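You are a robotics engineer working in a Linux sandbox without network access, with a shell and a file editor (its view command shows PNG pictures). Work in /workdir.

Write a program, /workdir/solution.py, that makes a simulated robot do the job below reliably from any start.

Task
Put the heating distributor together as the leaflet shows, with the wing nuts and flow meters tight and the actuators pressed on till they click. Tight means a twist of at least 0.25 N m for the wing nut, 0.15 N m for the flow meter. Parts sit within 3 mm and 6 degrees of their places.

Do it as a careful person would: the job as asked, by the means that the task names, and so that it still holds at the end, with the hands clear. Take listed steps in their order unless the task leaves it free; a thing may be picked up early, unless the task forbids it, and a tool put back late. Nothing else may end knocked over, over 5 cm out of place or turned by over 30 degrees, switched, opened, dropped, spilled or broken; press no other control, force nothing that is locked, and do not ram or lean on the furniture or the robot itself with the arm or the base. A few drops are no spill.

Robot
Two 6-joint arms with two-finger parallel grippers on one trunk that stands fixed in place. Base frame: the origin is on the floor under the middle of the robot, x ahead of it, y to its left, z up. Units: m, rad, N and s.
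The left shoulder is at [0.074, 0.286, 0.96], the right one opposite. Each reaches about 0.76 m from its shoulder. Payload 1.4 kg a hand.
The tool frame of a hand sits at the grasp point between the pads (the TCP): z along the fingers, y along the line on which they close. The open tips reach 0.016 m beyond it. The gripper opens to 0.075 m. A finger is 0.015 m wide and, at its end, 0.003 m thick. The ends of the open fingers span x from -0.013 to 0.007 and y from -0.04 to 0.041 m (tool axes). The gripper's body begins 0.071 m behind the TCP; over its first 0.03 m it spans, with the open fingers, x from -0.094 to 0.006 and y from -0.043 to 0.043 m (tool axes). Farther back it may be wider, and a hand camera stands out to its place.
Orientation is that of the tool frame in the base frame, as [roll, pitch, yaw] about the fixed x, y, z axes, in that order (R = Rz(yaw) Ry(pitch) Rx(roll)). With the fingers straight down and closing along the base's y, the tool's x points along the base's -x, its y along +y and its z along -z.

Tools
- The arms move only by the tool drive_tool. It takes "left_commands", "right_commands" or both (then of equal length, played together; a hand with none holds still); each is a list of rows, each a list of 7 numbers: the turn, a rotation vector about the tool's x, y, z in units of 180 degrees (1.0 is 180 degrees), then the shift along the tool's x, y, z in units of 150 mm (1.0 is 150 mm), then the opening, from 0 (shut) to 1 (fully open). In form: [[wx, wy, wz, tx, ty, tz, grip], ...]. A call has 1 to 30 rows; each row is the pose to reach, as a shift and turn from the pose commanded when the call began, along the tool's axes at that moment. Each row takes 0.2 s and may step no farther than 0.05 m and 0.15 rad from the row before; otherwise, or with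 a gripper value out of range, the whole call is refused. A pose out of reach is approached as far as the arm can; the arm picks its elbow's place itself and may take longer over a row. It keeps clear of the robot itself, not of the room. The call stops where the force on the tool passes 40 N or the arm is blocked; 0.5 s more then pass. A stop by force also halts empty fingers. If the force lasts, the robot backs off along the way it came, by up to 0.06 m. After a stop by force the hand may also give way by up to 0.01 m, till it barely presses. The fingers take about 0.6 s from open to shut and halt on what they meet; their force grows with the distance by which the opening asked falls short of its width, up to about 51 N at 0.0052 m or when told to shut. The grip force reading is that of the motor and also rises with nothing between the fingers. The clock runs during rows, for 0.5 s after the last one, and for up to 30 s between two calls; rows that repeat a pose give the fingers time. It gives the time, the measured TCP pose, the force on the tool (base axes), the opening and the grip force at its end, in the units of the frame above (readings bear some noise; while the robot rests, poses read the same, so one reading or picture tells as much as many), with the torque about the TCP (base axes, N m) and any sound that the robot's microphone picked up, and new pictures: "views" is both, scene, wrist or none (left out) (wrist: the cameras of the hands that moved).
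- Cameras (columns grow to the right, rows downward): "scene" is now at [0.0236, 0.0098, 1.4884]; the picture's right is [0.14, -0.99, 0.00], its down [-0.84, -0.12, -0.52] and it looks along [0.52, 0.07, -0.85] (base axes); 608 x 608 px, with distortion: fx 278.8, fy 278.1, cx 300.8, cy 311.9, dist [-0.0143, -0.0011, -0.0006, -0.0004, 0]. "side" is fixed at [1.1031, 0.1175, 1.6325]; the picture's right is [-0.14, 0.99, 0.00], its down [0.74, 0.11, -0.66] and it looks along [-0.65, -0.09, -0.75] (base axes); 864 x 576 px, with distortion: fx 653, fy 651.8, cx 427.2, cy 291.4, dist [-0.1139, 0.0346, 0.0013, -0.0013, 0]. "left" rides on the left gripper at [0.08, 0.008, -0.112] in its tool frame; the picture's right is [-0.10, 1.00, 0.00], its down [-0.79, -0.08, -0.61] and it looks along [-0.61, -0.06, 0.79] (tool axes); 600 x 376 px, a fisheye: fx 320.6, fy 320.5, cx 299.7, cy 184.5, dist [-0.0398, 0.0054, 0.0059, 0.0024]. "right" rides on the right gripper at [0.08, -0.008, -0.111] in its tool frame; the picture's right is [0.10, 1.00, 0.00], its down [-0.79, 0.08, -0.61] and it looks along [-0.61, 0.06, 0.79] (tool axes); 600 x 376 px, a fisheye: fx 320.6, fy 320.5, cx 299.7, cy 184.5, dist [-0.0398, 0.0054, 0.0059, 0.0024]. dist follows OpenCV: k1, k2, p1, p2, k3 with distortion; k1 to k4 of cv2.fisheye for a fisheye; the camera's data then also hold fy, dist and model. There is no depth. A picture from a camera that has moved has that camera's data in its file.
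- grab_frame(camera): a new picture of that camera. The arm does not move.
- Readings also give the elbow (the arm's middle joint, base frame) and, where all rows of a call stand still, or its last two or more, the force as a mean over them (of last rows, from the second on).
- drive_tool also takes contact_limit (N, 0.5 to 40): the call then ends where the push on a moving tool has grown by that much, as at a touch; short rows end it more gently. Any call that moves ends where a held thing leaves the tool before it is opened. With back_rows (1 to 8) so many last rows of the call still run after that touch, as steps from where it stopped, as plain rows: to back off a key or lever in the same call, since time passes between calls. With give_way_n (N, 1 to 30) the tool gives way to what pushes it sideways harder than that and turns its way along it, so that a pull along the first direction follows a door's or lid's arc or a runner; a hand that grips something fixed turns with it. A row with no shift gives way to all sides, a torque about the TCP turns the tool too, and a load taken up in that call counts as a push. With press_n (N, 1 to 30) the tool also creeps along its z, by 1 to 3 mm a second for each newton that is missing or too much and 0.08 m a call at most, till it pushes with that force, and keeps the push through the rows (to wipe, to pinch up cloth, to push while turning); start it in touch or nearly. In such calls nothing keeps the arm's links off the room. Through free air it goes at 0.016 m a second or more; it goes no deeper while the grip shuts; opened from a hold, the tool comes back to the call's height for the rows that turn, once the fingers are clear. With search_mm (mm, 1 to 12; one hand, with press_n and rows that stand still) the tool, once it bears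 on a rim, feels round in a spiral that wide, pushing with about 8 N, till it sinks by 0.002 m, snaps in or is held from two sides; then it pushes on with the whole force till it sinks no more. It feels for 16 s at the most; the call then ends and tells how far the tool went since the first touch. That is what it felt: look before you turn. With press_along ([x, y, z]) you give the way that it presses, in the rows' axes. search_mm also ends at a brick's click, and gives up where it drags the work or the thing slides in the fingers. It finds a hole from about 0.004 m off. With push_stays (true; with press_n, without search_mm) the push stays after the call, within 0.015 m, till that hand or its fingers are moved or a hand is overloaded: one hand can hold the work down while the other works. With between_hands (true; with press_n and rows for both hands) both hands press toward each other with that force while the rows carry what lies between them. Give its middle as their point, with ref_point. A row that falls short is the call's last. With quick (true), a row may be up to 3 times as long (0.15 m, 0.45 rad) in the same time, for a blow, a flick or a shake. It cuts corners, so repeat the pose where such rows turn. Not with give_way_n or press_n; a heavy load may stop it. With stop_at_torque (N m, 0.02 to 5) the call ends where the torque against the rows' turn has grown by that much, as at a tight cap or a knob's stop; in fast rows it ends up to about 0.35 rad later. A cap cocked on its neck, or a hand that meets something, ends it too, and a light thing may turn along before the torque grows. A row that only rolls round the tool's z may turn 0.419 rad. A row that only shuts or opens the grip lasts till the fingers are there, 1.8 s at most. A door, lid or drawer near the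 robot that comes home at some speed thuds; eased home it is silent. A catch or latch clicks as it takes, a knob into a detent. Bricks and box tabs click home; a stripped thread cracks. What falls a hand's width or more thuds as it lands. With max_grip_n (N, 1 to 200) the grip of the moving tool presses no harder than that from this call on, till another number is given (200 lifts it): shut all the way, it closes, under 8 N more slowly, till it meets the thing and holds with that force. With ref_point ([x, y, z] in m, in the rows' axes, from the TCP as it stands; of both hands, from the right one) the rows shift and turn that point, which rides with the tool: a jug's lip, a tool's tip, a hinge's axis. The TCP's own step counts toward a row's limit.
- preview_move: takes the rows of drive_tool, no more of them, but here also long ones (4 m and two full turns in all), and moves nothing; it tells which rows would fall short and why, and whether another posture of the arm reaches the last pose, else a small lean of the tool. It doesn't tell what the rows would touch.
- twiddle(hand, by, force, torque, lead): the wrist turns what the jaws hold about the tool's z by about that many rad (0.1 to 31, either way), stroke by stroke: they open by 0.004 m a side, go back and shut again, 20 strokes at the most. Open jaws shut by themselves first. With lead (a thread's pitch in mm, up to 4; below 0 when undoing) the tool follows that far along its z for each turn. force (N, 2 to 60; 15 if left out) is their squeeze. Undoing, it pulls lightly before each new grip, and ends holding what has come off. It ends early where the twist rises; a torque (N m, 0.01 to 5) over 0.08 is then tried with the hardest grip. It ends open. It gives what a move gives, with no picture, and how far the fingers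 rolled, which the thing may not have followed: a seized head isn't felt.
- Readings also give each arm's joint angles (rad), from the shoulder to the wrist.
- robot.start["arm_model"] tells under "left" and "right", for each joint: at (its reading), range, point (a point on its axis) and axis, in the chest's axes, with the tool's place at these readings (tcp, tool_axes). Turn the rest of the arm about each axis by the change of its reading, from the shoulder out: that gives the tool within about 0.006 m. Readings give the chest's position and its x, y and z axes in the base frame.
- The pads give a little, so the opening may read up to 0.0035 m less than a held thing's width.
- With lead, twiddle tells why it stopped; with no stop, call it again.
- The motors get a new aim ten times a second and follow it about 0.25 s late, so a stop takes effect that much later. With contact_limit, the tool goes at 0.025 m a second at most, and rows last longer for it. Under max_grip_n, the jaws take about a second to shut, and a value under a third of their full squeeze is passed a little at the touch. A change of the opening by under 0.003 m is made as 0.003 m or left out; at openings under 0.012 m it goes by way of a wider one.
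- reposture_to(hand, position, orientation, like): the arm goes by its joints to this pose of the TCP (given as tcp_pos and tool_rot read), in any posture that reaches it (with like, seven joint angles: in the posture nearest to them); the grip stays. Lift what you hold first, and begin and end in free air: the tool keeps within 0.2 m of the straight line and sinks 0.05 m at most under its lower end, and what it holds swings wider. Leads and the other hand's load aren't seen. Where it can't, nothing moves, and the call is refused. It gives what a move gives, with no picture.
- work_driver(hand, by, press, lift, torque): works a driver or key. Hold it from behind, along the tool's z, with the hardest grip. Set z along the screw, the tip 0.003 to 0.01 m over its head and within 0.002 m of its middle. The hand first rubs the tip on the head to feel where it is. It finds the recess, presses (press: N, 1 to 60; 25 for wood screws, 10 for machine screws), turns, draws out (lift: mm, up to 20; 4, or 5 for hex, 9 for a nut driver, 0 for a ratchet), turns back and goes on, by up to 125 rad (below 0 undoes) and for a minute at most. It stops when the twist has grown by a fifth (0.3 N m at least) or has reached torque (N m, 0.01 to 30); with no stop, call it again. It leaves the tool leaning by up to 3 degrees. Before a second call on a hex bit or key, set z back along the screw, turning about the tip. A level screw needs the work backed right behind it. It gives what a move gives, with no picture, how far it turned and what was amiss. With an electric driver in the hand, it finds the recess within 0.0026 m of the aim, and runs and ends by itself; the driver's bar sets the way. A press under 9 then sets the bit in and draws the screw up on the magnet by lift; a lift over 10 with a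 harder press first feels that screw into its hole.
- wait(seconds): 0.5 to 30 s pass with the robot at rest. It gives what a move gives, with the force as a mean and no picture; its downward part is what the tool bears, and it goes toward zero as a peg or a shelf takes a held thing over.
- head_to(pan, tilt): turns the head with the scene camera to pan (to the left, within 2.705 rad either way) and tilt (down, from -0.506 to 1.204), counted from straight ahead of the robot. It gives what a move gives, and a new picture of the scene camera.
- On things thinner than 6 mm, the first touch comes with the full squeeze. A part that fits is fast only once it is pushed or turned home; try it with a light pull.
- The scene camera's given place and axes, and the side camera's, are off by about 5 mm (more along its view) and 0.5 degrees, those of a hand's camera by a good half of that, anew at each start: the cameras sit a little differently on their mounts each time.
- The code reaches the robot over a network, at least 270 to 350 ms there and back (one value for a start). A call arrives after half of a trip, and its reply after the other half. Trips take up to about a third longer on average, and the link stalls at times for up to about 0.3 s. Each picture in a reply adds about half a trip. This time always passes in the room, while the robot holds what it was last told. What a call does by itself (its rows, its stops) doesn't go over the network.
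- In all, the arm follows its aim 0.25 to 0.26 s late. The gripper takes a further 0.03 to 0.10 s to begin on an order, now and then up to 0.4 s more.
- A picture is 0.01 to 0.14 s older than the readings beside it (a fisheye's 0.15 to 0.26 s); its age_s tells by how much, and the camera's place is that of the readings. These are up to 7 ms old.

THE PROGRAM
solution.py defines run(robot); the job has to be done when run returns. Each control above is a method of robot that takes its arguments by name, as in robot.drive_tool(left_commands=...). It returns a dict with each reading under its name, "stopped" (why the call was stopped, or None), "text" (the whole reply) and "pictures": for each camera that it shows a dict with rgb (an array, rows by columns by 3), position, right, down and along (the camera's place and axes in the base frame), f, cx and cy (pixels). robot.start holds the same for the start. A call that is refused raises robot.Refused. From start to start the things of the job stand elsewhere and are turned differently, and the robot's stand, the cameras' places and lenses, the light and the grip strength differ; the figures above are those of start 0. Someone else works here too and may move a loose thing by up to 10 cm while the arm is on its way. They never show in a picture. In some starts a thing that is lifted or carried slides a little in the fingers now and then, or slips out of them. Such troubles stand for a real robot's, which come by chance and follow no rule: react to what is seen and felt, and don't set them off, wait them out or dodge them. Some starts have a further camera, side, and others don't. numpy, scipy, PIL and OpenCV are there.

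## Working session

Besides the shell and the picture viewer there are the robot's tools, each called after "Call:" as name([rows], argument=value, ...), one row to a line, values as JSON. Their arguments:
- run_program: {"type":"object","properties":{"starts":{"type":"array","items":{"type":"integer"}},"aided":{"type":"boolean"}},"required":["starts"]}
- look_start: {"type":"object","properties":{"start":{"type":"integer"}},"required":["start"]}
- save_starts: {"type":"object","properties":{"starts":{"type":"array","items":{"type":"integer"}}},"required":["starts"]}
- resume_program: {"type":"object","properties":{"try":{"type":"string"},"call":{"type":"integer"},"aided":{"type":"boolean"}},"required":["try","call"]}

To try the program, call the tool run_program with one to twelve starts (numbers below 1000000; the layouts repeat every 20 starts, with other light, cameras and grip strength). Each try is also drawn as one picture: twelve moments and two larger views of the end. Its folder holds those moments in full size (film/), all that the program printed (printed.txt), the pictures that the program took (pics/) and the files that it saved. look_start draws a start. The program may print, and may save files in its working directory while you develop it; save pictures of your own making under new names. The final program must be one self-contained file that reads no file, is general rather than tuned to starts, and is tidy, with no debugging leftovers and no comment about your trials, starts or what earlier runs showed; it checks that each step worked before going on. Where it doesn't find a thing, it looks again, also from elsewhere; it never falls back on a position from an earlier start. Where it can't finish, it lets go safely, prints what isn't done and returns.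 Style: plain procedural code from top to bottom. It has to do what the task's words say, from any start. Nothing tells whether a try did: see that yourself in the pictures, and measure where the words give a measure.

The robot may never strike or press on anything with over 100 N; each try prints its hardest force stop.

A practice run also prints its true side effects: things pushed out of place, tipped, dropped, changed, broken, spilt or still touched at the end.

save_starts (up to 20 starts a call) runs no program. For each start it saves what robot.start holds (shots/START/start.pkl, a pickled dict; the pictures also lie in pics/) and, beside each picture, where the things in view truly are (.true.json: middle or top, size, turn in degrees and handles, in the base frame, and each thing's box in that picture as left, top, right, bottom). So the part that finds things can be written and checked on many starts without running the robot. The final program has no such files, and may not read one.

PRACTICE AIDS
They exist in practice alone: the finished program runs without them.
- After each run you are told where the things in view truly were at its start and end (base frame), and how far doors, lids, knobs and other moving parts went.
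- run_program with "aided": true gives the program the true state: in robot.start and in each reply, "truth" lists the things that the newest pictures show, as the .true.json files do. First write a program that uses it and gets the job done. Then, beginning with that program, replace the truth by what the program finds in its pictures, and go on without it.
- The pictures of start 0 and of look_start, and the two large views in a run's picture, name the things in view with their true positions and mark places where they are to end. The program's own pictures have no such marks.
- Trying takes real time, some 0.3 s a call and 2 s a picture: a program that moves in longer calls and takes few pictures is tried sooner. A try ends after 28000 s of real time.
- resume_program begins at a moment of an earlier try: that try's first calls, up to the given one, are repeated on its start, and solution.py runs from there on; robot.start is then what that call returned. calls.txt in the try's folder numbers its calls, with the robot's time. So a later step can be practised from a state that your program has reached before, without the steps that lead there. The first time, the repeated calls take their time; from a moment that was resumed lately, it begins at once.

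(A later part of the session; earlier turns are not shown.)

```bash
cd /workdir; cat src/p1_base.py src/p2_shapes.py
```

```text
"""Assemble the heating distributor: bars, straps, wing nuts, flow meters, actuators.

Lengths are in metres unless a name or docstring says mm. A pose is a 4x4 matrix in the base frame.
"""
import functools
import itertools
from types import SimpleNamespace

import cv2
import numpy as np
from scipy import ndimage
from scipy.optimize import least_squares
from scipy.spatial import ConvexHull
from scipy.spatial.transform import Rotation

TABLE = 0.74
HANDS = ('left', 'right')
X, Y, Z = np.eye(3)
S = SimpleNamespace()


class Setback(Exception):
    """A step did not work out; the caller looks again and retries."""


def failure(hand, text):
    """A setback for which the hand's last target is to blame, so that the next plan prefers another."""
    S.arm[hand].failures += [S.arm[hand].target] * (S.arm[hand].target is not None)
    return Setback(text)


# ---------------------------------------------------------------- geometry

def unit(v):
    return v / (np.linalg.norm(v, axis=-1, keepdims=True) + 1e-12)


def spin(axis, angle):
    """Rotation matrix about the x (0), y (1) or z (2) axis."""
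    i, j = (axis + 1) % 3, (axis + 2) % 3
    matrix = np.eye(3)
    matrix[i, i] = matrix[j, j] = np.cos(angle)
    matrix[j, i] = np.sin(angle)
    matrix[i, j] = -matrix[j, i]
    return matrix


def pose(position=(0, 0, 0), rotation=np.eye(3)):
    matrix = np.eye(4)
    matrix[:3, :3], matrix[:3, 3] = rotation, position
    return matrix


def inverse(a):
    return pose(-a[:3, :3].T @ a[:3, 3], a[:3, :3].T)


def apply(a, points):
    return np.asarray(points, float) @ a[:3, :3].T + a[:3, 3]


def to_vector(a):
    return np.r_[a[:3, 3], Rotation.from_matrix(a[:3, :3]).as_rotvec()]


def from_vector(v):
    return pose(v[:3], Rotation.from_rotvec(np.array(v[3:], float)).as_matrix())


def lifted(a, height):
    return pose(Z * height) @ a


def backed(a, distance):
    return a @ pose(-Z * distance)


def turned_about(where, centre, angle):
    return pose(centre, spin(2, angle)) @ pose(-centre) @ where


def apart(a, b):
    """Distance and angle between two poses."""
    step = to_vector(inverse(a) @ b)
    return np.linalg.norm(step[:3]), np.linalg.norm(step[3:])


def heading(v):
    return np.arctan2(v[1], v[0])


# ---------------------------------------------------------------- arm kinematics
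# Joints: base yaw, shoulder, elbow, wrist pitch, wrist yaw, roll.

BASE = {'left': np.array([0.06, 0.3, 0.96]), 'right': np.array([0.06, -0.3, 0.96])}
SIGN = {'left': np.array([-1, 1, 1, 1, -1, -1]), 'right': np.ones(6)}
LOW = np.array([-2.5, -1.535, 0.33, -1.535, -1.535, -2.059])
HIGH = np.array([2.5, 2.059, 3.054, 1.535, 1.535, 2.059])
AXES = (2, 1, 1, 1, 0, 2)
LINKS = np.array([[0.02, 0, 0], [0, 0, 0.264], [-0.06, 0, 0.245], [0, 0, 0.074], [0, 0, 0], [0.044, 0, 0.1663]])
FRICTION = np.array([[-4.8, -24, -20, -15, -13.7, -12], [3.4, 17, 14, 14, 12.7, 10]]) / 1000
STIFFNESS = np.array([80, 80, 80, 10, 10, 10])
BAR_CENTRE, BAR_WEIGHT = np.array([-0.016, 0, 0]), 7.5
BACKLASH = np.array([0.0029, 0.001, 0.0004, 0.0008, 0.0023, 0.0008])


def chain(hand, q):
    """The tool pose, and a point on and the direction of each joint axis."""
    rotation, point, points, axes = S.arm[hand].base[:3, :3], apply(S.arm[hand].base, BASE[hand]), [], []
    for axis, angle, link in zip(AXES, q, LINKS):
        points.append(point)
        axes.append(rotation[:, axis])
        rotation = rotation @ spin(axis, angle)
        point = point + rotation @ link
    return pose(point, rotation), np.array(points), np.array(axes)


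def forward(hand, q):
    return chain(hand, q)[0]


def as_read(hand, q):
    """The tool pose that the robot itself reckons from its motors' angles."""
    return inverse(S.arm[hand].base) @ forward(hand, q)


def offsets(hand, q):
    """By how much the joints stand off their motors' angles: a constant, and the sag under the arm's weight."""
    moments = np.cumsum(([8.5, 5.3, 1.76] * np.sin(np.cumsum(q[1:4]) - [0, 0.24, 0]))[::-1])[::-1]
    return S.arm[hand].offset + np.r_[0, [0.0007, 0.0003, 0.005] * (moments - [7.7, 5.2, 0]), 0, 0]


def solve_many(hand, tools):
    """Joint angles for an array of tool poses; a pose out of reach gets a straight elbow."""
    tools = inverse(S.arm[hand].base) @ tools
    rotation = tools[..., :3, :3]
    wrist = tools[..., :3, 3] - rotation @ LINKS[5] - BASE[hand]
    yaw = np.arctan2(wrist[..., 1], wrist[..., 0])
    ahead = np.cos(yaw) * rotation[..., 0, 2] + np.sin(yaw) * rotation[..., 1, 2]
    aside = np.cos(yaw)[..., None] * rotation[..., 1, :] - np.sin(yaw)[..., None] * rotation[..., 0, :]
    pitch = np.arctan2(ahead, rotation[..., 2, 2]) % (2 * np.pi)
    out = np.hypot(wrist[..., 0], wrist[..., 1]) - LINKS[0, 0] - LINKS[3, 2] * np.sin(pitch)
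    up = wrist[..., 2] - LINKS[3, 2] * np.cos(pitch)
    upper, fore = LINKS[1, 2], np.hypot(LINKS[2, 0], LINKS[2, 2])
    bend = np.arccos(np.clip((out ** 2 + up ** 2 - upper ** 2 - fore ** 2) / (2 * upper * fore), -1, 1))
    shoulder = np.arctan2(out, up) - np.arctan2(fore * np.sin(bend), upper + fore * np.cos(bend))
    elbow = bend + np.arctan2(-LINKS[2, 0], LINKS[2, 2])
    return np.stack([yaw, shoulder, elbow, pitch - shoulder - elbow, -np.arcsin(np.clip(aside[..., 2], -1, 1)),
                     np.arctan2(aside[..., 0], aside[..., 1])], -1)


def solve_joints(hand, tool, margin=0.0):
    """Joint angles that reach a tool pose and stay `margin` inside their limits, or None."""
    q = solve_many(hand, tool)
    return q if slack(hand, q) >= margin else None


def slack(hand, q):
    """How far the joints are from their limits, as the motors read them; 0.01 m of spare reach counts as 0.1 rad."""
    read = q - S.arm[hand].offset
    return np.minimum(np.minimum(read - LOW, HIGH - read).min(-1), 0.64 * (read[..., 2] - 0.24) ** 2)


def pointing(azimuth, tilt=0.0, roll=0.0):
    """Tool rotation with the fingers down, tipped towards an azimuth; at no roll the camera trails."""
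    return spin(2, azimuth) @ spin(1, -tilt) @ spin(2, roll) @ np.diag([-1.0, 1, -1])


def bearing(hand, point):
    return heading(point - BASE[hand])


def radius(hand, point):
    return np.linalg.norm((point - BASE[hand])[:2])


# ---------------------------------------------------------------- moving the arms
# A joint stops short of its aim by its friction and yields to loads, so the aims run ahead of the path.

def begin(robot):
    S.robot, S.reply, S.things, S.arm, S.balance = robot, robot.start, [], {}, {}
    S.random, S.head, S.blanks, S.snapped = np.random.default_rng(0), np.eye(4), [], False
    for hand in HANDS:
        S.arm[hand] = SimpleNamespace(offset=np.zeros(6), base=np.eye(4), mount=np.eye(4), side=np.zeros(6),
                                      lag=FRICTION.copy(), aim=None, width=0.075, load=None, hold=None, taken=None,
                                      weight=0.0, target=None, failures=[])
        take_over(hand)


def jacobian(hand, q, point):
    _, points, axes = chain(hand, q)
    return np.hstack([np.cross(axes, point - points), axes]).T


def readings(hand):
    """The motors' angles, refined by the steadier reading of the tool's pose."""
    q = SIGN[hand] * (np.array(S.reply[hand + '_joint angles'])[[0, 1, 3, 4, 5, 6]] - [0, 0, 0, 0, np.pi / 2, 0])
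    tool, weight = as_read(hand, q), np.repeat([8.0, 1.5], 3)
    turn = Rotation.from_euler('xyz', S.reply[hand + '_tool_rot']) * Rotation.from_matrix(tool[:3, :3].T)
    miss = weight * np.r_[S.reply[hand + '_tcp_pos'] - tool[:3, 3], turn.as_rotvec()]
    effect = weight[:, None] * jacobian(hand, q, forward(hand, q)[:3, 3])
    return q + np.linalg.solve(effect.T @ effect + 0.2 * np.eye(6), effect.T @ miss)


def joints(hand):
    q = readings(hand)
    return q + offsets(hand, q) - BACKLASH * S.arm[hand].side


def tool_pose(hand):
    return forward(hand, joints(hand))


def opening(hand):
    return S.reply[hand + '_opening']


def take_over(hand):
    """Command the pose that the arm has, so that its aim is known again."""
    S.arm[hand].aim = readings(hand)
    tool = as_read(hand, S.arm[hand].aim)
    try:
        S.reply = S.robot.reposture_to(hand=hand, position=tool[:3, 3].tolist(), like=list(S.reply[hand + '_joint angles']),
                                       orientation=Rotation.from_matrix(tool[:3, :3]).as_euler('xyz').tolist())
    except S.robot.Refused:
        pass


def drive(hand, aims, width=None, **options):
    """Send motor aims as rows. Returns whether all of them were played."""
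    arm = S.arm[hand]
    steps = [] if width is None or abs(width - arm.width) < 0.001 else [arm.aim]
    arm.width = arm.width if width is None else float(np.clip(width, 0, 0.075))
    for before, after in zip([arm.aim] + list(aims), aims):
        distance, angle = apart(forward(hand, before), forward(hand, after))
        count = int(max(distance / 0.04, angle / 0.125, np.abs(after - before).max() / 0.2)) + 1
        steps += list(np.linspace(before, after, count + 1)[1:])
    for first in range(0, len(steps), 30):
        part, start = steps[first:first + 30], inverse(forward(hand, arm.aim))
        rows = [np.r_[to_vector(start @ forward(hand, q))[[3, 4, 5, 0, 1, 2]], arm.width] for q in part]
        rows = np.array(rows) / [np.pi, np.pi, np.pi, 0.15, 0.15, 0.15, 0.075]
        S.reply = S.robot.drive_tool(**{hand + '_commands': rows.tolist()}, **options)
        arm.aim = part[-1]
        done = not S.reply['stopped'] and 'out of reach' not in S.reply['text']
        S.snapped |= 'snap' in S.reply['text'] or 'click' in S.reply['text']
        slipped = 'left the tool' in (S.reply['stopped'] or '')
        if not done:
            take_over(hand)
        if arm.load and not arm.width and (slipped or opening(hand) < 0.003):
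            lost, arm.load, arm.weight = arm.load, None, 0
            lost.pose, lost.seen = fallen(lost.kind, tool_pose(hand) @ arm.hold), 1.0
            raise Setback('the %s slipped from the fingers' % lost.kind)
        if not done:
            return False
    return True


def aim_for(hand, q, lead, push=0.0):
    """The aim that brings the joints to `q` from the side `lead`, bearing the load and pushing down (per joint, in N)."""
    arm, tool = S.arm[hand], forward(hand, q)
    aim = q - offsets(hand, q) + arm.lag.mean(0) + lead * (arm.lag[1] - arm.lag[0]) / 2
    aim += BACKLASH * np.where(lead == 0, arm.side, lead) - push * jacobian(hand, q, tool[:3, 3])[2] / STIFFNESS
    if arm.weight:
        aim += arm.weight * jacobian(hand, q, apply(tool @ arm.hold, BAR_CENTRE))[2] / STIFFNESS
    return np.clip(aim, LOW + 0.01, HIGH - 0.01)


def follow(hand, path, width=None, free=True, push=0.0, pushing=False):
    """Move through joint positions, one row each. A free move teaches how far the joints lag.

    A push builds up over the first rows, unless the hand is pushing already.
    """
    arm = S.arm[hand]
    before = readings(hand)
    start = last = joints(hand)
    lead, side, aims = np.zeros(6), arm.side, []
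    for q in path:
        moving = np.abs(q - last) > 0.0011
        lead, last = np.where(moving, np.sign(q - last), lead), np.where(moving, q, last)
        aims += [] if aims or pushing else [aim_for(hand, start, 0.7 * lead)]
        aims.append(aim_for(hand, q, lead, push * (1 if pushing else min(1, len(aims) / min(len(path), 4)))))
    done = drive(hand, aims + aims[-1:], width)
    moved = readings(hand) - before
    arm.side = np.where(np.abs(np.array(path) - start).max(0) > 0.03, lead, np.clip(side + moved / BACKLASH, -1, 1))
    if free and done:
        miss = np.clip(path[-1] - joints(hand), -0.02, 0.02)
        arm.lag = np.clip(arm.lag + 0.4 * miss * [lead < 0, lead > 0], FRICTION - 0.02, FRICTION + 0.02)
    return done


def straight(hand, start, goal, stride=0.01):
    """Joint positions along a straight line of the tool, or None."""
    distance, angle = apart(start, goal)
    count = int(max(distance / stride, angle / (6 * stride))) + 1
    step = to_vector(inverse(start) @ goal)
    path = [solve_joints(hand, start @ from_vector(step * k / count)) for k in range(1, count + 1)]
    return None if any(q is None for q in path) else path


def shift(hand, goal, stride=0.01, **options):
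    path = straight(hand, tool_pose(hand), goal, stride)
    if path is None:
        raise failure(hand, 'the %s arm cannot go straight to its goal' % hand)
    return follow(hand, path, **options)


def settle(hand, goal, point, way, within, slop=(0.004, 0.03)):
    """Bring a point of the tool frame onto the line along `way` through its goal.

    The last millimetres are left to the wrist, which sticks least. `slop` is the error along the line and the
    angle that may remain.
    """
    across = np.eye(3) - np.outer(way, way)
    for attempt in range(7):
        q = joints(hand)
        tool = forward(hand, q)
        miss = apply(goal, point) - apply(tool, point)
        rough = abs(miss @ way) > slop[0] or apart(tool, goal)[1] > slop[1] or np.linalg.norm(across @ miss) > 0.005
        if rough and attempt < 3:
            shift(hand, goal, 0.005)
        elif np.linalg.norm(across @ miss) > within:
            effect = across @ jacobian(hand, q, apply(tool, point))[:3, 3:5]
            q[3:5] += np.linalg.solve(effect.T @ effect + 1e-4 * np.eye(2), effect.T @ miss)
            follow(hand, [q])
        else:
            break


def set_jaws(hand, width, force=200):
    """Open or shut the fingers, with the joints slack."""
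    drive(hand, [aim_for(hand, joints(hand), np.zeros(6))] * 2, width, max_grip_n=force)


# ---------------------------------------------------------------- shapes, as sets of convex solids (given in mm)

WOOD, STEEL, BRASS, RED, BLUE, WHITE, GREY, BEECH, GLASS, HAND = range(10)
ALONG_X = spin(1, np.pi / 2)


def solid(corners, stuff, pitch=3.0):
    """A convex solid, with samples (point, direction, both face normals) every `pitch` mm of its edges."""
    corners = np.array(corners, float) / 1000
    hull, samples = ConvexHull(corners), []
    for i, (triangle, neighbours) in enumerate(zip(hull.simplices, hull.neighbors)):
        for k, j in enumerate(neighbours):
            a, b = corners[np.delete(triangle, k)]
            normals, length = hull.equations[[i, j], :3], np.linalg.norm(b - a)
            if pitch and j > i and normals[0] @ normals[1] < 0.99999 and length > 0.0008:
                count = max(1, round(1000 * length / pitch))
                samples += [np.r_[a + (b - a) * (n + 0.5) / count, (b - a) / length, normals.ravel()]
                            for n in range(count)]
    distinct = np.unique(hull.equations.round(5) + 0.0, axis=0, return_index=True)[1]
    return SimpleNamespace(planes=hull.equations[distinct], edges=np.reshape(samples, (-1, 12)),
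                           triangles=corners[hull.simplices], stuff=stuff)


def box(xs, ys, zs, stuff, pitch=3.0):
    return solid(list(itertools.product(xs, ys, zs)), stuff, pitch)


def rod(rings, stuff, at=(0, 0, 0), turn=np.eye(3), sides=20, pitch=2.0):
    """A body of revolution through rings of (radius, height)."""
    grow = 1 if sides < 10 else 2 / (1 + np.cos(np.pi / sides))
    corners = [spin(2, 2 * np.pi * k / sides) @ (grow * r, 0, z) for r, z in rings for k in range(sides)]
    return solid(apply(pose(at, turn), corners), stuff, pitch)


def shape(solids):
    triangles = np.vstack([s.triangles for s in solids])
    low, high = triangles.min((0, 1)), triangles.max((0, 1))
    return SimpleNamespace(planes=np.vstack([s.planes for s in solids]), triangles=triangles,
                           first=np.cumsum([0] + [len(s.planes) for s in solids[:-1]]),
                           stuff=np.array([s.stuff for s in solids]), edges=np.vstack([s.edges for s in solids]),
                           edge_stuff=np.repeat([s.stuff for s in solids], [len(s.edges) for s in solids]),
                           low=low, high=high, corners=np.array(list(itertools.product(*zip(low, high)))))


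def skin(form, pitch):
    """Points about `pitch` apart all over a shape."""
    points = [form.triangles.reshape(-1, 3)]
    for corners in form.triangles:
        n = int(np.linalg.norm(corners - corners[[1, 2, 0]], axis=1).max() / pitch) + 1
        points.append(np.array([(i, j, n - i - j) for i in range(n + 1) for j in range(n + 1 - i)]) / n @ corners)
    points = np.vstack(points)
    return points[np.unique((points / pitch).round(), axis=0, return_index=True)[1]]


def stand_shape():
    """Origin on the table under the middle; FLOW lies at +y and the valve ends go to -x."""
    solids = [box((-135, 135), (-98, 98), (0, 18), WOOD),
              box((-88.1, 88.1), (18.9, 91.1), (18, 18.3), RED), box((-88.1, 88.1), (-91.1, -18.9), (18, 18.3), BLUE)]
    for side in (-1, 1):
        across = (side * 95, side * 115)
        solids += [box(across, (-75, 75), (18, 50), STEEL, 6), box(across, (-93, 93), (18, 21), STEEL, 0),
                   rod([(3.9, 50), (3.9, 105), (3, 106)], STEEL, (side * 105, 0, 0), sides=12, pitch=3)]
        solids += [box(across, (y - 2, y + 2), (50, 70), STEEL, 0) for y in (-75, -35, 35, 75)]
    return shape(solids)


def bar_shape(colour):
    """Origin in the middle of the tube, bosses up, valve end at -x."""
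    section = [(y * a, z * b) for y, z in ((16.9, 12), (15.5, 15.5), (12, 16.9)) for a in (-1, 1) for b in (-1, 1)]
    solids = [solid([(x, y, z) for x in (-119, 119) for y, z in section], STEEL, 6),
              rod([(21, 119), (21, 130)], BRASS, turn=ALONG_X, sides=8), box((130, 138), (-7.3, 7.3), (-7.3, 7.3), BRASS),
              rod([(21, -130), (21, -119)], BRASS, turn=ALONG_X, sides=8),
              rod([(13.9, -168), (13.9, -130)], STEEL, turn=ALONG_X, sides=14, pitch=4),
              box((-172, -127.3), (-5.3, 5.3), (23.8, 33.8), colour)]
    solids += [box((-90, 90), (side * 16.9, side * 17.1), (-5.2, 5.2), colour, 5) for side in (-1, 1)]
    for x in (-50, 0, 50):
        r = 13 if colour == RED else 13.9
        solids += [rod([(10, -41), (10, -16.9)], BRASS, (x, 0, 0), sides=10, pitch=4),
                   rod([(r, 16.9), (r, 27.3), (r - 0.7, 28)], BRASS, (x, 0, 0))]
    return shape(solids)


def strap_shape():
    """Origin on the table under the hole, length along y."""
    hole = [(4.9 * np.cos(a), 4.9 * np.sin(a)) for a in np.linspace(0, 2 * np.pi, 13)]
    rim = [(11, 0), (11, 6), (11, 77), (0, 77), (-11, 77), (-11, 6), (-11, 0)]
    rim += [(-x, -y) for x, y in rim[1:]]
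    plate = [solid([(x, y, z) for x, y in hole[k:k + 2] + rim[k:k + 2] for z in (12, 15)], STEEL) for k in range(12)]
    return shape(plate + [box((-11, 11), (side * 74, side * 77), (0, 12), STEEL) for side in (-1, 1)])


def nut_shape():
    """Like the other small parts: origin in the middle of the underside, axis along z. Wings along x."""
    outline = [(7, 2.3), (17.3, 7.8), (20.7, 16.5), (17.7, 21.2), (12, 20.2), (6, 9.5)]
    wings = [solid([(side * x, y, z) for x, z in outline for y in (-2.1, 2.1)], STEEL, 1.2) for side in (-1, 1)]
    return shape([rod([(8.2, 0), (8.2, 9.2)], STEEL, pitch=1.5)] + wings)


def meter_shape():
    return shape([rod([(5.9, 0), (6.8, 1), (6.8, 11)], BRASS, sides=14), rod([(11.6, 11), (11.6, 16)], BRASS, sides=12),
                  rod([(11.5, 16), (13, 17.5), (13, 32.5), (11.5, 34)], RED),
                  rod([(7.2, 34), (7.2, 62), (5.2, 64)], GLASS, sides=14)])


def actuator_shape():
    return shape([rod([(18, 0), (18, 14.7)], GREY, sides=24),
                  rod([(18, 14.7), (20, 17.2), (20, 45.6), (16.4, 50)], WHITE, sides=24),
                  rod([(7.4, 50), (7.4, 52.5)], BLUE, sides=14)])


@functools.lru_cache(None)
def finger_shape(width):
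    """Both fingers in the tool frame at an opening in mm."""
    tip = [(5.9, 0, 16), (5.9, 3, 16), (-7.5, 0, 14.5), (-7.5, 2, 14.5)]
    knee = [(7, 0, -11), (-25.9, 0, -11), (6.1, 7.6, -11), (-25.9, 4, -11)]
    root = [(7, 4, -50), (7.1, 22.5, -50), (-54, 0, -50), (-54, 20, -50)]
    return shape([solid([(x, side * (width / 2 + y), z) for x, y, z in corners], HAND, pitch)
                  for side in (-1, 1) for corners, pitch in ((tip + knee, 1.5), (knee + root, 3))])


@functools.lru_cache(None)
def palm_shape(width):
    """Finger carriers, body and camera in the tool frame."""
    reach = max(43, width / 2 + 30)
    return shape([box((-95, 8), (-reach, reach), (-71, -52), HAND, 0), box((-94, 8), (-44, 44), (-101, -71), HAND, 0)])


CAMERA = shape([solid([(x, y, z) for x, z in ((69.7, -120), (90.3, -104), (85.6, -140.5), (106, -124.6)) for y in (-21, 21)],
                      HAND, 0), box((-15, 72), (-15, 15), (-134, -114), HAND, 0)])
SHAPES = {'stand': stand_shape(), 'red bar': bar_shape(RED), 'blue bar': bar_shape(BLUE), 'strap': strap_shape(),
          'nut': nut_shape(), 'meter': meter_shape(), 'actuator': actuator_shape(),
          'holder': shape([box((-92, 92), (-28, 28), (0, 22), BEECH)]),
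          'rest': shape([box((-115, 115), (-72, 72), (0, 8), BEECH)]
                        + [box((side * 95, side * 115), (-72, 72), (0, 37), BEECH) for side in (-1, 1)]),
          'leaflet': shape([solid([(x, y, z) for x in (-215, 215) for y, z in ((0, 0), (175, 255), (195, 255), (195, 0))], WHITE, 10)])}
TRUNK = shape([box((-80, 145), (-445, 445), (815, 875), HAND, 0), box((-70, 70), (-70, 70), (0, 1500), HAND, 0)])


class Thing:
    """Something on the table. `seen`: from how far a hand last saw it. `place`: its pose on its base, once there."""
    place, seen, turned, done = None, 1.0, 0.0, False


def add_thing(kind, where):
    thing = Thing()
    thing.kind, thing.pose, thing.shape = kind, where, SHAPES[kind]
    S.things.append(thing)
    return thing


def things_of(*kinds):
    return [thing for thing in S.things if thing.kind in kinds]


def centre_of(form, where):
    return apply(where, (form.low + form.high) / 2)


def middle(thing):
    return centre_of(thing.shape, thing.pose)
```

```bash
cd /workdir; cat src/p3_vision.py src/p3b_match.py
```

```text
# ---------------------------------------------------------------- pictures

# Mean and spread of log(R/G), log(B/G) and log(G) for each stuff, counted from the table's wood.
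TINT = np.array([[0, 0, -.05], [-.15, .23, -.25], [.07, -.35, -.3], [.9, .28, -.85], [-.64, .76, -.45], [-.14, .215, .57],
                 [-.18, .26, .05], [.11, -.07, -.1], [-.09, .19, .12], [-.14, .22, -.6]], np.float32)
SPREAD = np.array([[.04, .055, .3], [.045, .055, .35], [.08, .1, .5], [.22, .12, .5], [.15, .15, .4], [.04, .05, .2],
                   [.04, .05, .27], [.04, .055, .35], [.08, .06, .25], [.045, .055, .35]], np.float32)


def look(camera):
    """A new picture, with the camera's corrected pose."""
    picture = S.robot.grab_frame(camera=camera)['pictures'][camera]
    left, _, right = np.linalg.svd(np.array([picture['right'], picture['down'], picture['along']]).T)
    view = SimpleNamespace(camera=camera, rgb=picture['rgb'], lens=picture, screens=[], match=None,
                           pose=pose(picture['position'], left @ right))
    view.linear = cv2.GaussianBlur((view.rgb.astype(np.float32) / 255) ** 2.2, (0, 0), 0.6)
    if camera in HANDS:
        arm, width = S.arm[camera], round(1000 * opening(camera))
        view.joints = readings(camera) - BACKLASH * arm.side
        view.mount = inverse(as_read(camera, readings(camera))) @ view.pose
        view.tool = tool_pose(camera)
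        view.pose = view.tool @ arm.mount @ view.mount
        view.screens = [(finger_shape(width), view.tool), (palm_shape(width), view.tool)]
    else:
        view.pose = S.head @ view.pose
    return view


def project(view, local):
    """Pixels of points in the camera's frame."""
    lens, k = view.lens, view.lens['dist']
    if lens['model'] == 'fisheye':
        off = np.hypot(local[..., 0], local[..., 1]) + 1e-12
        angle = np.arctan2(off, local[..., 2])
        flat = local[..., :2] * (angle * np.polyval([k[3], k[2], k[1], k[0], 1], angle ** 2) / off)[..., None]
    else:
        a, b = local[..., 0] / local[..., 2], local[..., 1] / local[..., 2]
        r = a * a + b * b
        scale = np.polyval([k[4], k[1], k[0], 1], r)
        flat = np.stack([a * scale + 2 * k[2] * a * b + k[3] * (r + 2 * a * a),
                         b * scale + k[2] * (r + 2 * b * b) + 2 * k[3] * a * b], -1)
    return flat * [lens['f'], lens['fy']] + [lens['cx'], lens['cy']]


def pixels(view, points):
    return project(view, apply(inverse(view.pose), points))


def in_frame(view, points, border=5):
    local = apply(inverse(view.pose), points)
    at = project(view, local)
    return (unit(local)[..., 2] > 0.3) & np.all((at > border) & (at < np.array(view.rgb.shape[1::-1]) - border), -1)


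def rays(view, at):
    """Directions in the base frame through pixels."""
    lens, at = view.lens, np.array(at, float)
    matrix = np.array([[lens['f'], 0, lens['cx']], [0, lens['fy'], lens['cy']], [0, 0, 1]])
    undistort = cv2.fisheye.undistortPoints if lens['model'] == 'fisheye' else cv2.undistortPoints
    flat = undistort(at.reshape(-1, 1, 2), matrix, np.array(lens['dist'], float)).reshape(at.shape)
    return unit(np.concatenate([flat, np.ones_like(flat[..., :1])], -1)) @ view.pose[:3, :3].T


def on_plane(view, at, height):
    ray = rays(view, at)
    return view.pose[:3, 3] + ray * ((height - view.pose[2, 3]) / np.minimum(ray[..., 2:], -1e-3))


def cast(scene, origin, directions):
    """Distance to and stuff of what rays hit first among (shape, pose) pairs; wood where they hit nothing."""
    nearest, stuff = np.full(len(directions), np.inf), np.full(len(directions), WOOD)
    for form, where in scene:
        start, along = apply(inverse(where), origin), directions @ where[:3, :3] + 1e-12
        ends = np.sort([(form.low - start) / along, (form.high - start) / along], axis=0)
        near = np.nonzero(ends[0].max(1) <= ends[1].min(1))[0]
        slope = along[near] @ form.planes[:, :3].T + 1e-15
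        meet = -(form.planes[:, :3] @ start + form.planes[:, 3]) / slope
        enter = np.maximum.reduceat(np.where(slope < 0, meet, -np.inf), form.first, axis=1)
        leave = np.minimum.reduceat(np.where(slope > 0, meet, np.inf), form.first, axis=1)
        enter[(enter > leave) | (enter < 0)] = np.inf
        hit = enter.min(1) < nearest[near]
        nearest[near[hit]], stuff[near[hit]] = enter.min(1)[hit], form.stuff[enter.argmin(1)[hit]]
    return nearest, stuff


def tints(rgb):
    level = np.log(rgb + 10.0)
    return np.stack([level[..., 0] - level[..., 1], level[..., 2] - level[..., 1], level[..., 1]], -1)


# ---------------------------------------------------------------- fitting a shape's outline to a picture

def outline(view, form, where, others):
    """Visible edge samples between two stuffs: the samples, stuff inside and outside, and the way outwards."""
    edges = form.edges
    sight = edges[:, :3] - apply(inverse(where), view.pose[:3, 3])
    rim = ((sight * edges[:, 6:9]).sum(1) < 0) != ((sight * edges[:, 9:]).sum(1) < 0)
    rim &= in_frame(view, apply(where, edges[:, :3]))
    edges, sight, own = edges[rim], sight[rim], form.edge_stuff[rim]
    distance = np.linalg.norm(sight, axis=1)
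    out = unit(np.cross(sight, edges[:, 3:6]))
    out *= np.sign((out * (edges[:, 6:9] + edges[:, 9:])).sum(1) + 1e-9)[:, None]
    probes = np.vstack([unit(sight) + out * k / view.lens['f'] for k in (-0.05, -1.5, 1.5)])
    depth, stuff = cast([(form, where)] + others, view.pose[:3, 3], unit(probes) @ where[:3, :3].T)
    depth, stuff = depth.reshape(3, -1), stuff.reshape(3, -1)
    seen = (depth[0] > distance - 0.002) & (depth[2] > distance - 0.004)
    seen &= (stuff[0] == own) & (stuff[1] == own) & (stuff[2] != own)
    return edges[seen], own[seen], stuff[2, seen], out[seen]


def find_edges(view, form, where, others, reach):
    """For each outline sample: how the pose moves it, how far off the picture's edge is, and how clear it is."""
    edges, inner, outer, out = outline(view, form, where, others)
    if not len(edges):
        return np.zeros((0, 6)), np.zeros(0), np.zeros(0)
    relative = inverse(view.pose) @ where
    local = apply(relative, edges[:, :3])
    at = project(view, local)
    flow = np.stack([(project(view, local + 1e-5 * relative[:3, k]) - at) / 1e-5 for k in range(3)], -1)
    along = unit(np.einsum('nij,nj->ni', flow, edges[:, 3:6]))
    normal = along[:, ::-1] * [1, -1]
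    normal *= np.sign(np.einsum('ni,nij,nj->n', normal, flow, out))[:, None]
    pull = np.einsum('ni,nij->nj', normal, flow)
    steps = np.arange(-reach - 2, reach + 2.1, 0.5)
    line = at[:, None] + steps[:, None] * normal[:, None]
    profile = np.mean([cv2.remap(view.linear, (line + k * along[:, None]).astype(np.float32), None, cv2.INTER_LINEAR,
                                 borderMode=cv2.BORDER_REPLICATE) for k in (-1, 0, 1)], axis=0)
    shown = 255 * profile ** (1 / 2.2)
    tint, contrast = tints(shown), TINT[inner] - TINT[outer]
    weight = contrast / (SPREAD[inner] ** 2 + SPREAD[outer] ** 2)
    likeness = np.einsum('nsk,nk->ns', tint[:, :-8] - tint[:, 8:], weight / (weight * contrast).sum(1)[:, None])
    slope = np.linalg.norm(profile[:, 5:-3] - profile[:, 3:-5], axis=2)
    sharp = np.linalg.norm(shown[:, 5:-3] - shown[:, 3:-5], axis=2)
    peak = (slope[:, 1:-1] >= slope[:, :-2]) & (slope[:, 1:-1] > slope[:, 2:])
    clear = (np.clip((likeness - 0.15) / 0.4, 0, 1) * sharp / (sharp + 8))[:, 1:-1] * peak
    rows, best = np.arange(len(edges)), (clear * np.exp(-0.5 * (steps[5:-5] / reach) ** 2)).argmax(1)
    a, b, c = (slope[rows, best + k] for k in range(3))
    off = steps[5:-5][best] + 0.5 * np.clip(0.5 * (a - c) / np.minimum(a - 2 * b + c, -1e-6), -1, 1)
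    return np.hstack([pull, np.cross(edges[:, :3], pull)]), off, clear[rows, best]


def fit(sightings, guess, doubt, reaches=(10, 7, 5, 3, 2, 2)):
    """Refine a pose. A sighting is (view, shape, shape's pose relative to the fitted one, things in the way).

    `doubt` is the spread of the guess along and about its own axes; the whole outline may also look a little fat
    or lean. Gives the pose, the share and number of outline samples that agree, and the pose's covariance.
    """
    where, prior = guess, np.diag(1 / np.square([*doubt, 0.7]))
    for reach in reaches:
        parts = []
        for view, form, relative, others in sightings:
            motion, off, clear = find_edges(view, form, where @ relative, others, reach)
            pull = motion[:, :3] @ relative[:3, :3].T
            turn = motion[:, 3:] @ relative[:3, :3].T + np.cross(relative[:3, 3], pull)
            parts.append(np.column_stack([pull, turn, np.ones(len(off)), off, clear]))
        parts = np.vstack(parts)
        motion, off, clear = parts[:, :7], parts[:, 7], parts[:, 8]
        step, strayed = np.zeros(7), np.r_[to_vector(inverse(guess) @ where), 0]
        for scale in np.geomspace(reach, max(0.5, reach / 5), 6):
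            weight = clear / (1 + ((off - motion @ step) / scale) ** 2) ** 2 / max(1, reach / 3) ** 2
            information = motion.T @ (motion * weight[:, None]) + prior
            step = np.linalg.solve(information, motion.T @ (weight * off) - prior @ strayed)
        where = where @ from_vector(step[:6])
    hits = ((np.abs(off - motion @ step) < 1) & (clear > 0.2)).sum()
    return SimpleNamespace(pose=where, share=hits / max(1, len(off)), hits=hits, spread=np.linalg.inv(information)[:6, :6], fat=step[6])


def scene_around(view, *left_out):
    """What may hide a thing or lie behind it in a view."""
    return view.screens + [(thing.shape, thing.pose) for thing in S.things if thing not in left_out]


def fit_thing(view, thing, doubt, reaches=(10, 7, 5, 3, 2, 2), guess=None):
    sighting = (view, thing.shape, np.eye(4), scene_around(view, thing))
    return fit([sighting], thing.pose if guess is None else guess, doubt, reaches)


def find_rim(view, where, radius, reach):
    """Where the rim round a pose's z axis is seen, as a shift along its x and y within `reach`, and how clearly."""
    angles = np.linspace(0, 2 * np.pi, 36, endpoint=False)
    circle = np.column_stack([np.cos(angles), np.sin(angles), 0 * angles])
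    shifts = np.stack(np.meshgrid(*[np.arange(-r, r + 1e-6, 0.0002) for r in reach], [0]), -1).reshape(-1, 1, 3)
    shown = np.log(view.linear + 0.003)
    inner, outer = [cv2.remap(shown, pixels(view, apply(where, shifts + circle * (radius + side))).astype(np.float32), None,
                              cv2.INTER_LINEAR) for side in (-0.0006, 0.0006)]
    step = (outer - inner).mean(2)
    step = np.abs(ndimage.uniform_filter1d(step, 3, axis=1, mode='wrap'))
    clear = (step / (step + 0.3)).mean(1)
    return shifts[clear.argmax(), 0], clear.max()


# ---------------------------------------------------------------- searching a picture for a shape

def matches(view):
    """How well each stuff explains each pixel, from 0 to 1."""
    if view.match is None:
        tint = tints(255 * view.linear ** (1 / 2.2))
        sample = tint[::4, ::4].reshape(-1, 3)
        woody = sample[(np.abs(sample - [0.14, -0.28, 4.8]) < [0.13, 0.14, 0.7]).all(1)]
        if len(woody) > 1200 or view.camera not in S.balance:
            S.balance[view.camera] = np.median(np.vstack([woody, [0.12, -0.22, 4.8]]), 0).astype(np.float32)
        tint -= S.balance[view.camera]
        misfit = np.array([np.square((tint - mean) / spread) @ np.ones(3, np.float32) for mean, spread in zip(TINT, SPREAD)])
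        view.match = np.exp((misfit.min(0) - misfit) / 4)
    return view.match


def gains(view, *left_out):
    """How much better each stuff explains each pixel than the table, the floor and the known things do.

    The hand's layer tells which pixels are not hidden by it.
    """
    rows, columns = view.rgb.shape[:2]
    at = np.stack(np.meshgrid(np.arange(1, columns + 2, 3), np.arange(1, rows + 2, 3)), -1)
    eye, directions = view.pose[:3, 3], rays(view, at.reshape(-1, 2))
    depth, stuff = cast(scene_around(view, *left_out), eye, directions)
    ground = eye + directions * (TABLE - eye[2]) / np.minimum(directions[:, 2:], -1e-3)
    stuff[np.isinf(depth) & (on_map(S.table, ground) < -0.01)] = STEEL
    stuff = stuff.reshape(at.shape[:2]).repeat(3, 0).repeat(3, 1)[:rows, :columns]
    match = matches(view)
    explained = np.max([match[k] * cv2.dilate(np.uint8(stuff == k), np.ones((3, 3))) for k in np.unique(stuff)], 0)
    gain = np.where(stuff == WOOD, match - explained, np.maximum(match - 1.4 * explained, -0.4) * (stuff != HAND))
    gain[HAND] = stuff != HAND
    return np.pad(gain[:, 1:-1, 1:-1], ((0, 0), (1, 1), (1, 1)))


def template(view, form, where):
    """Points on a shape and just round it as the camera sees it, with their stuffs and weights."""
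    eye, corners = view.pose[:3, 3], apply(where, form.corners)
    ahead = corners.mean(0) - eye
    across = unit(np.cross(ahead, where[:3, np.argmax(form.high - form.low)] + 0.01 * Z))
    axes = np.array([across, unit(np.cross(ahead, across))])
    flat = (corners - eye) @ axes.T * (ahead @ ahead / np.maximum((corners - eye) @ ahead, 0.3 * ahead @ ahead))[:, None]
    pitch = np.sqrt(np.prod(np.ptp(flat, axis=0)) / 500)
    grid = np.stack(np.meshgrid(*[np.arange(low - 3 * pitch, high + 3 * pitch, pitch)
                                  for low, high in zip(flat.min(0), flat.max(0))]), -1)
    directions = unit(ahead + grid.reshape(-1, 2) @ axes)
    depth, stuff = cast([(form, where)], eye, directions)
    spread = cv2.dilate(stuff.reshape(grid.shape[:2]).astype(np.uint8), np.ones((5, 5))).ravel()
    inside, ring = stuff != WOOD, (stuff == WOOD) & (spread != WOOD)
    stuff = np.where(inside, stuff, spread)
    weight = inside / np.sqrt(np.bincount(stuff[inside], minlength=len(TINT)) + 1)[stuff]
    weight = 0.6 * weight / weight.sum() - 0.4 * ring / ring.sum()
    points = eye + directions * np.where(np.isfinite(depth), depth, ahead @ ahead / (directions @ ahead))[:, None]
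    return points[weight != 0], stuff[weight != 0], weight[weight != 0]


def slide(view, gain, form, guess, reach, count):
    """The best score, at most 1, of a pose slid over the table by up to `reach`, and that pose."""
    points, stuff, weight = template(view, form, guess)
    sight = unit(points.mean(0) - view.pose[:3, 3])
    ahead, sag = unit(sight * [1, 1, 0]), 0.15 * (view.camera in HANDS) * np.hypot(*sight[:2])
    ways = reach * np.array([np.cross(Z, ahead), (sag * Z - sight[2] * ahead) / np.hypot(sight[2], np.sqrt(0.15 * sag))])
    anchors = pixels(view, points + (np.array(list(itertools.product((-1, 0, 1), repeat=2))) @ ways)[:, None])
    steps = np.linspace(-1, 1, count)
    blend = np.column_stack([steps * (steps - 1) / 2, 1 - steps ** 2, steps * (steps + 1) / 2])
    column, row = np.moveaxis(np.rint(np.tensordot(np.kron(blend, blend), anchors, 1)).astype(int), -1, 0)
    row, column = row.clip(0, gain.shape[1] - 1), column.clip(0, gain.shape[2] - 1)
    scores = gain[stuff, row, column] @ weight / np.maximum(0.5, gain[HAND, row, column] @ weight.clip(0) / 0.6) ** 0.7
    return scores.max(), pose(steps[list(divmod(scores.argmax(), count))] @ ways) @ guess


def search(view, gain, form, guesses, reach, turn):
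    """The best (score, pose) near guesses that lie `turn` apart in heading."""
    stride = 0.3 * np.sort(form.high - form.low)[1]
    found = [slide(view, gain, form, guess, reach, 2 * int(reach / stride + 0.99) + 1) for guess in guesses]
    for keep, part in ((4, 1 / 3), (1, 1 / 9)):
        found = [slide(view, gain, form, turned_about(where, centre_of(form, where), k * part * turn), 4 * part * stride, 9)
                 for _, where in sorted(found, key=lambda pair: -pair[0])[:keep] for k in (-1, 0, 1)]
    return max(found, key=lambda pair: pair[0])
```

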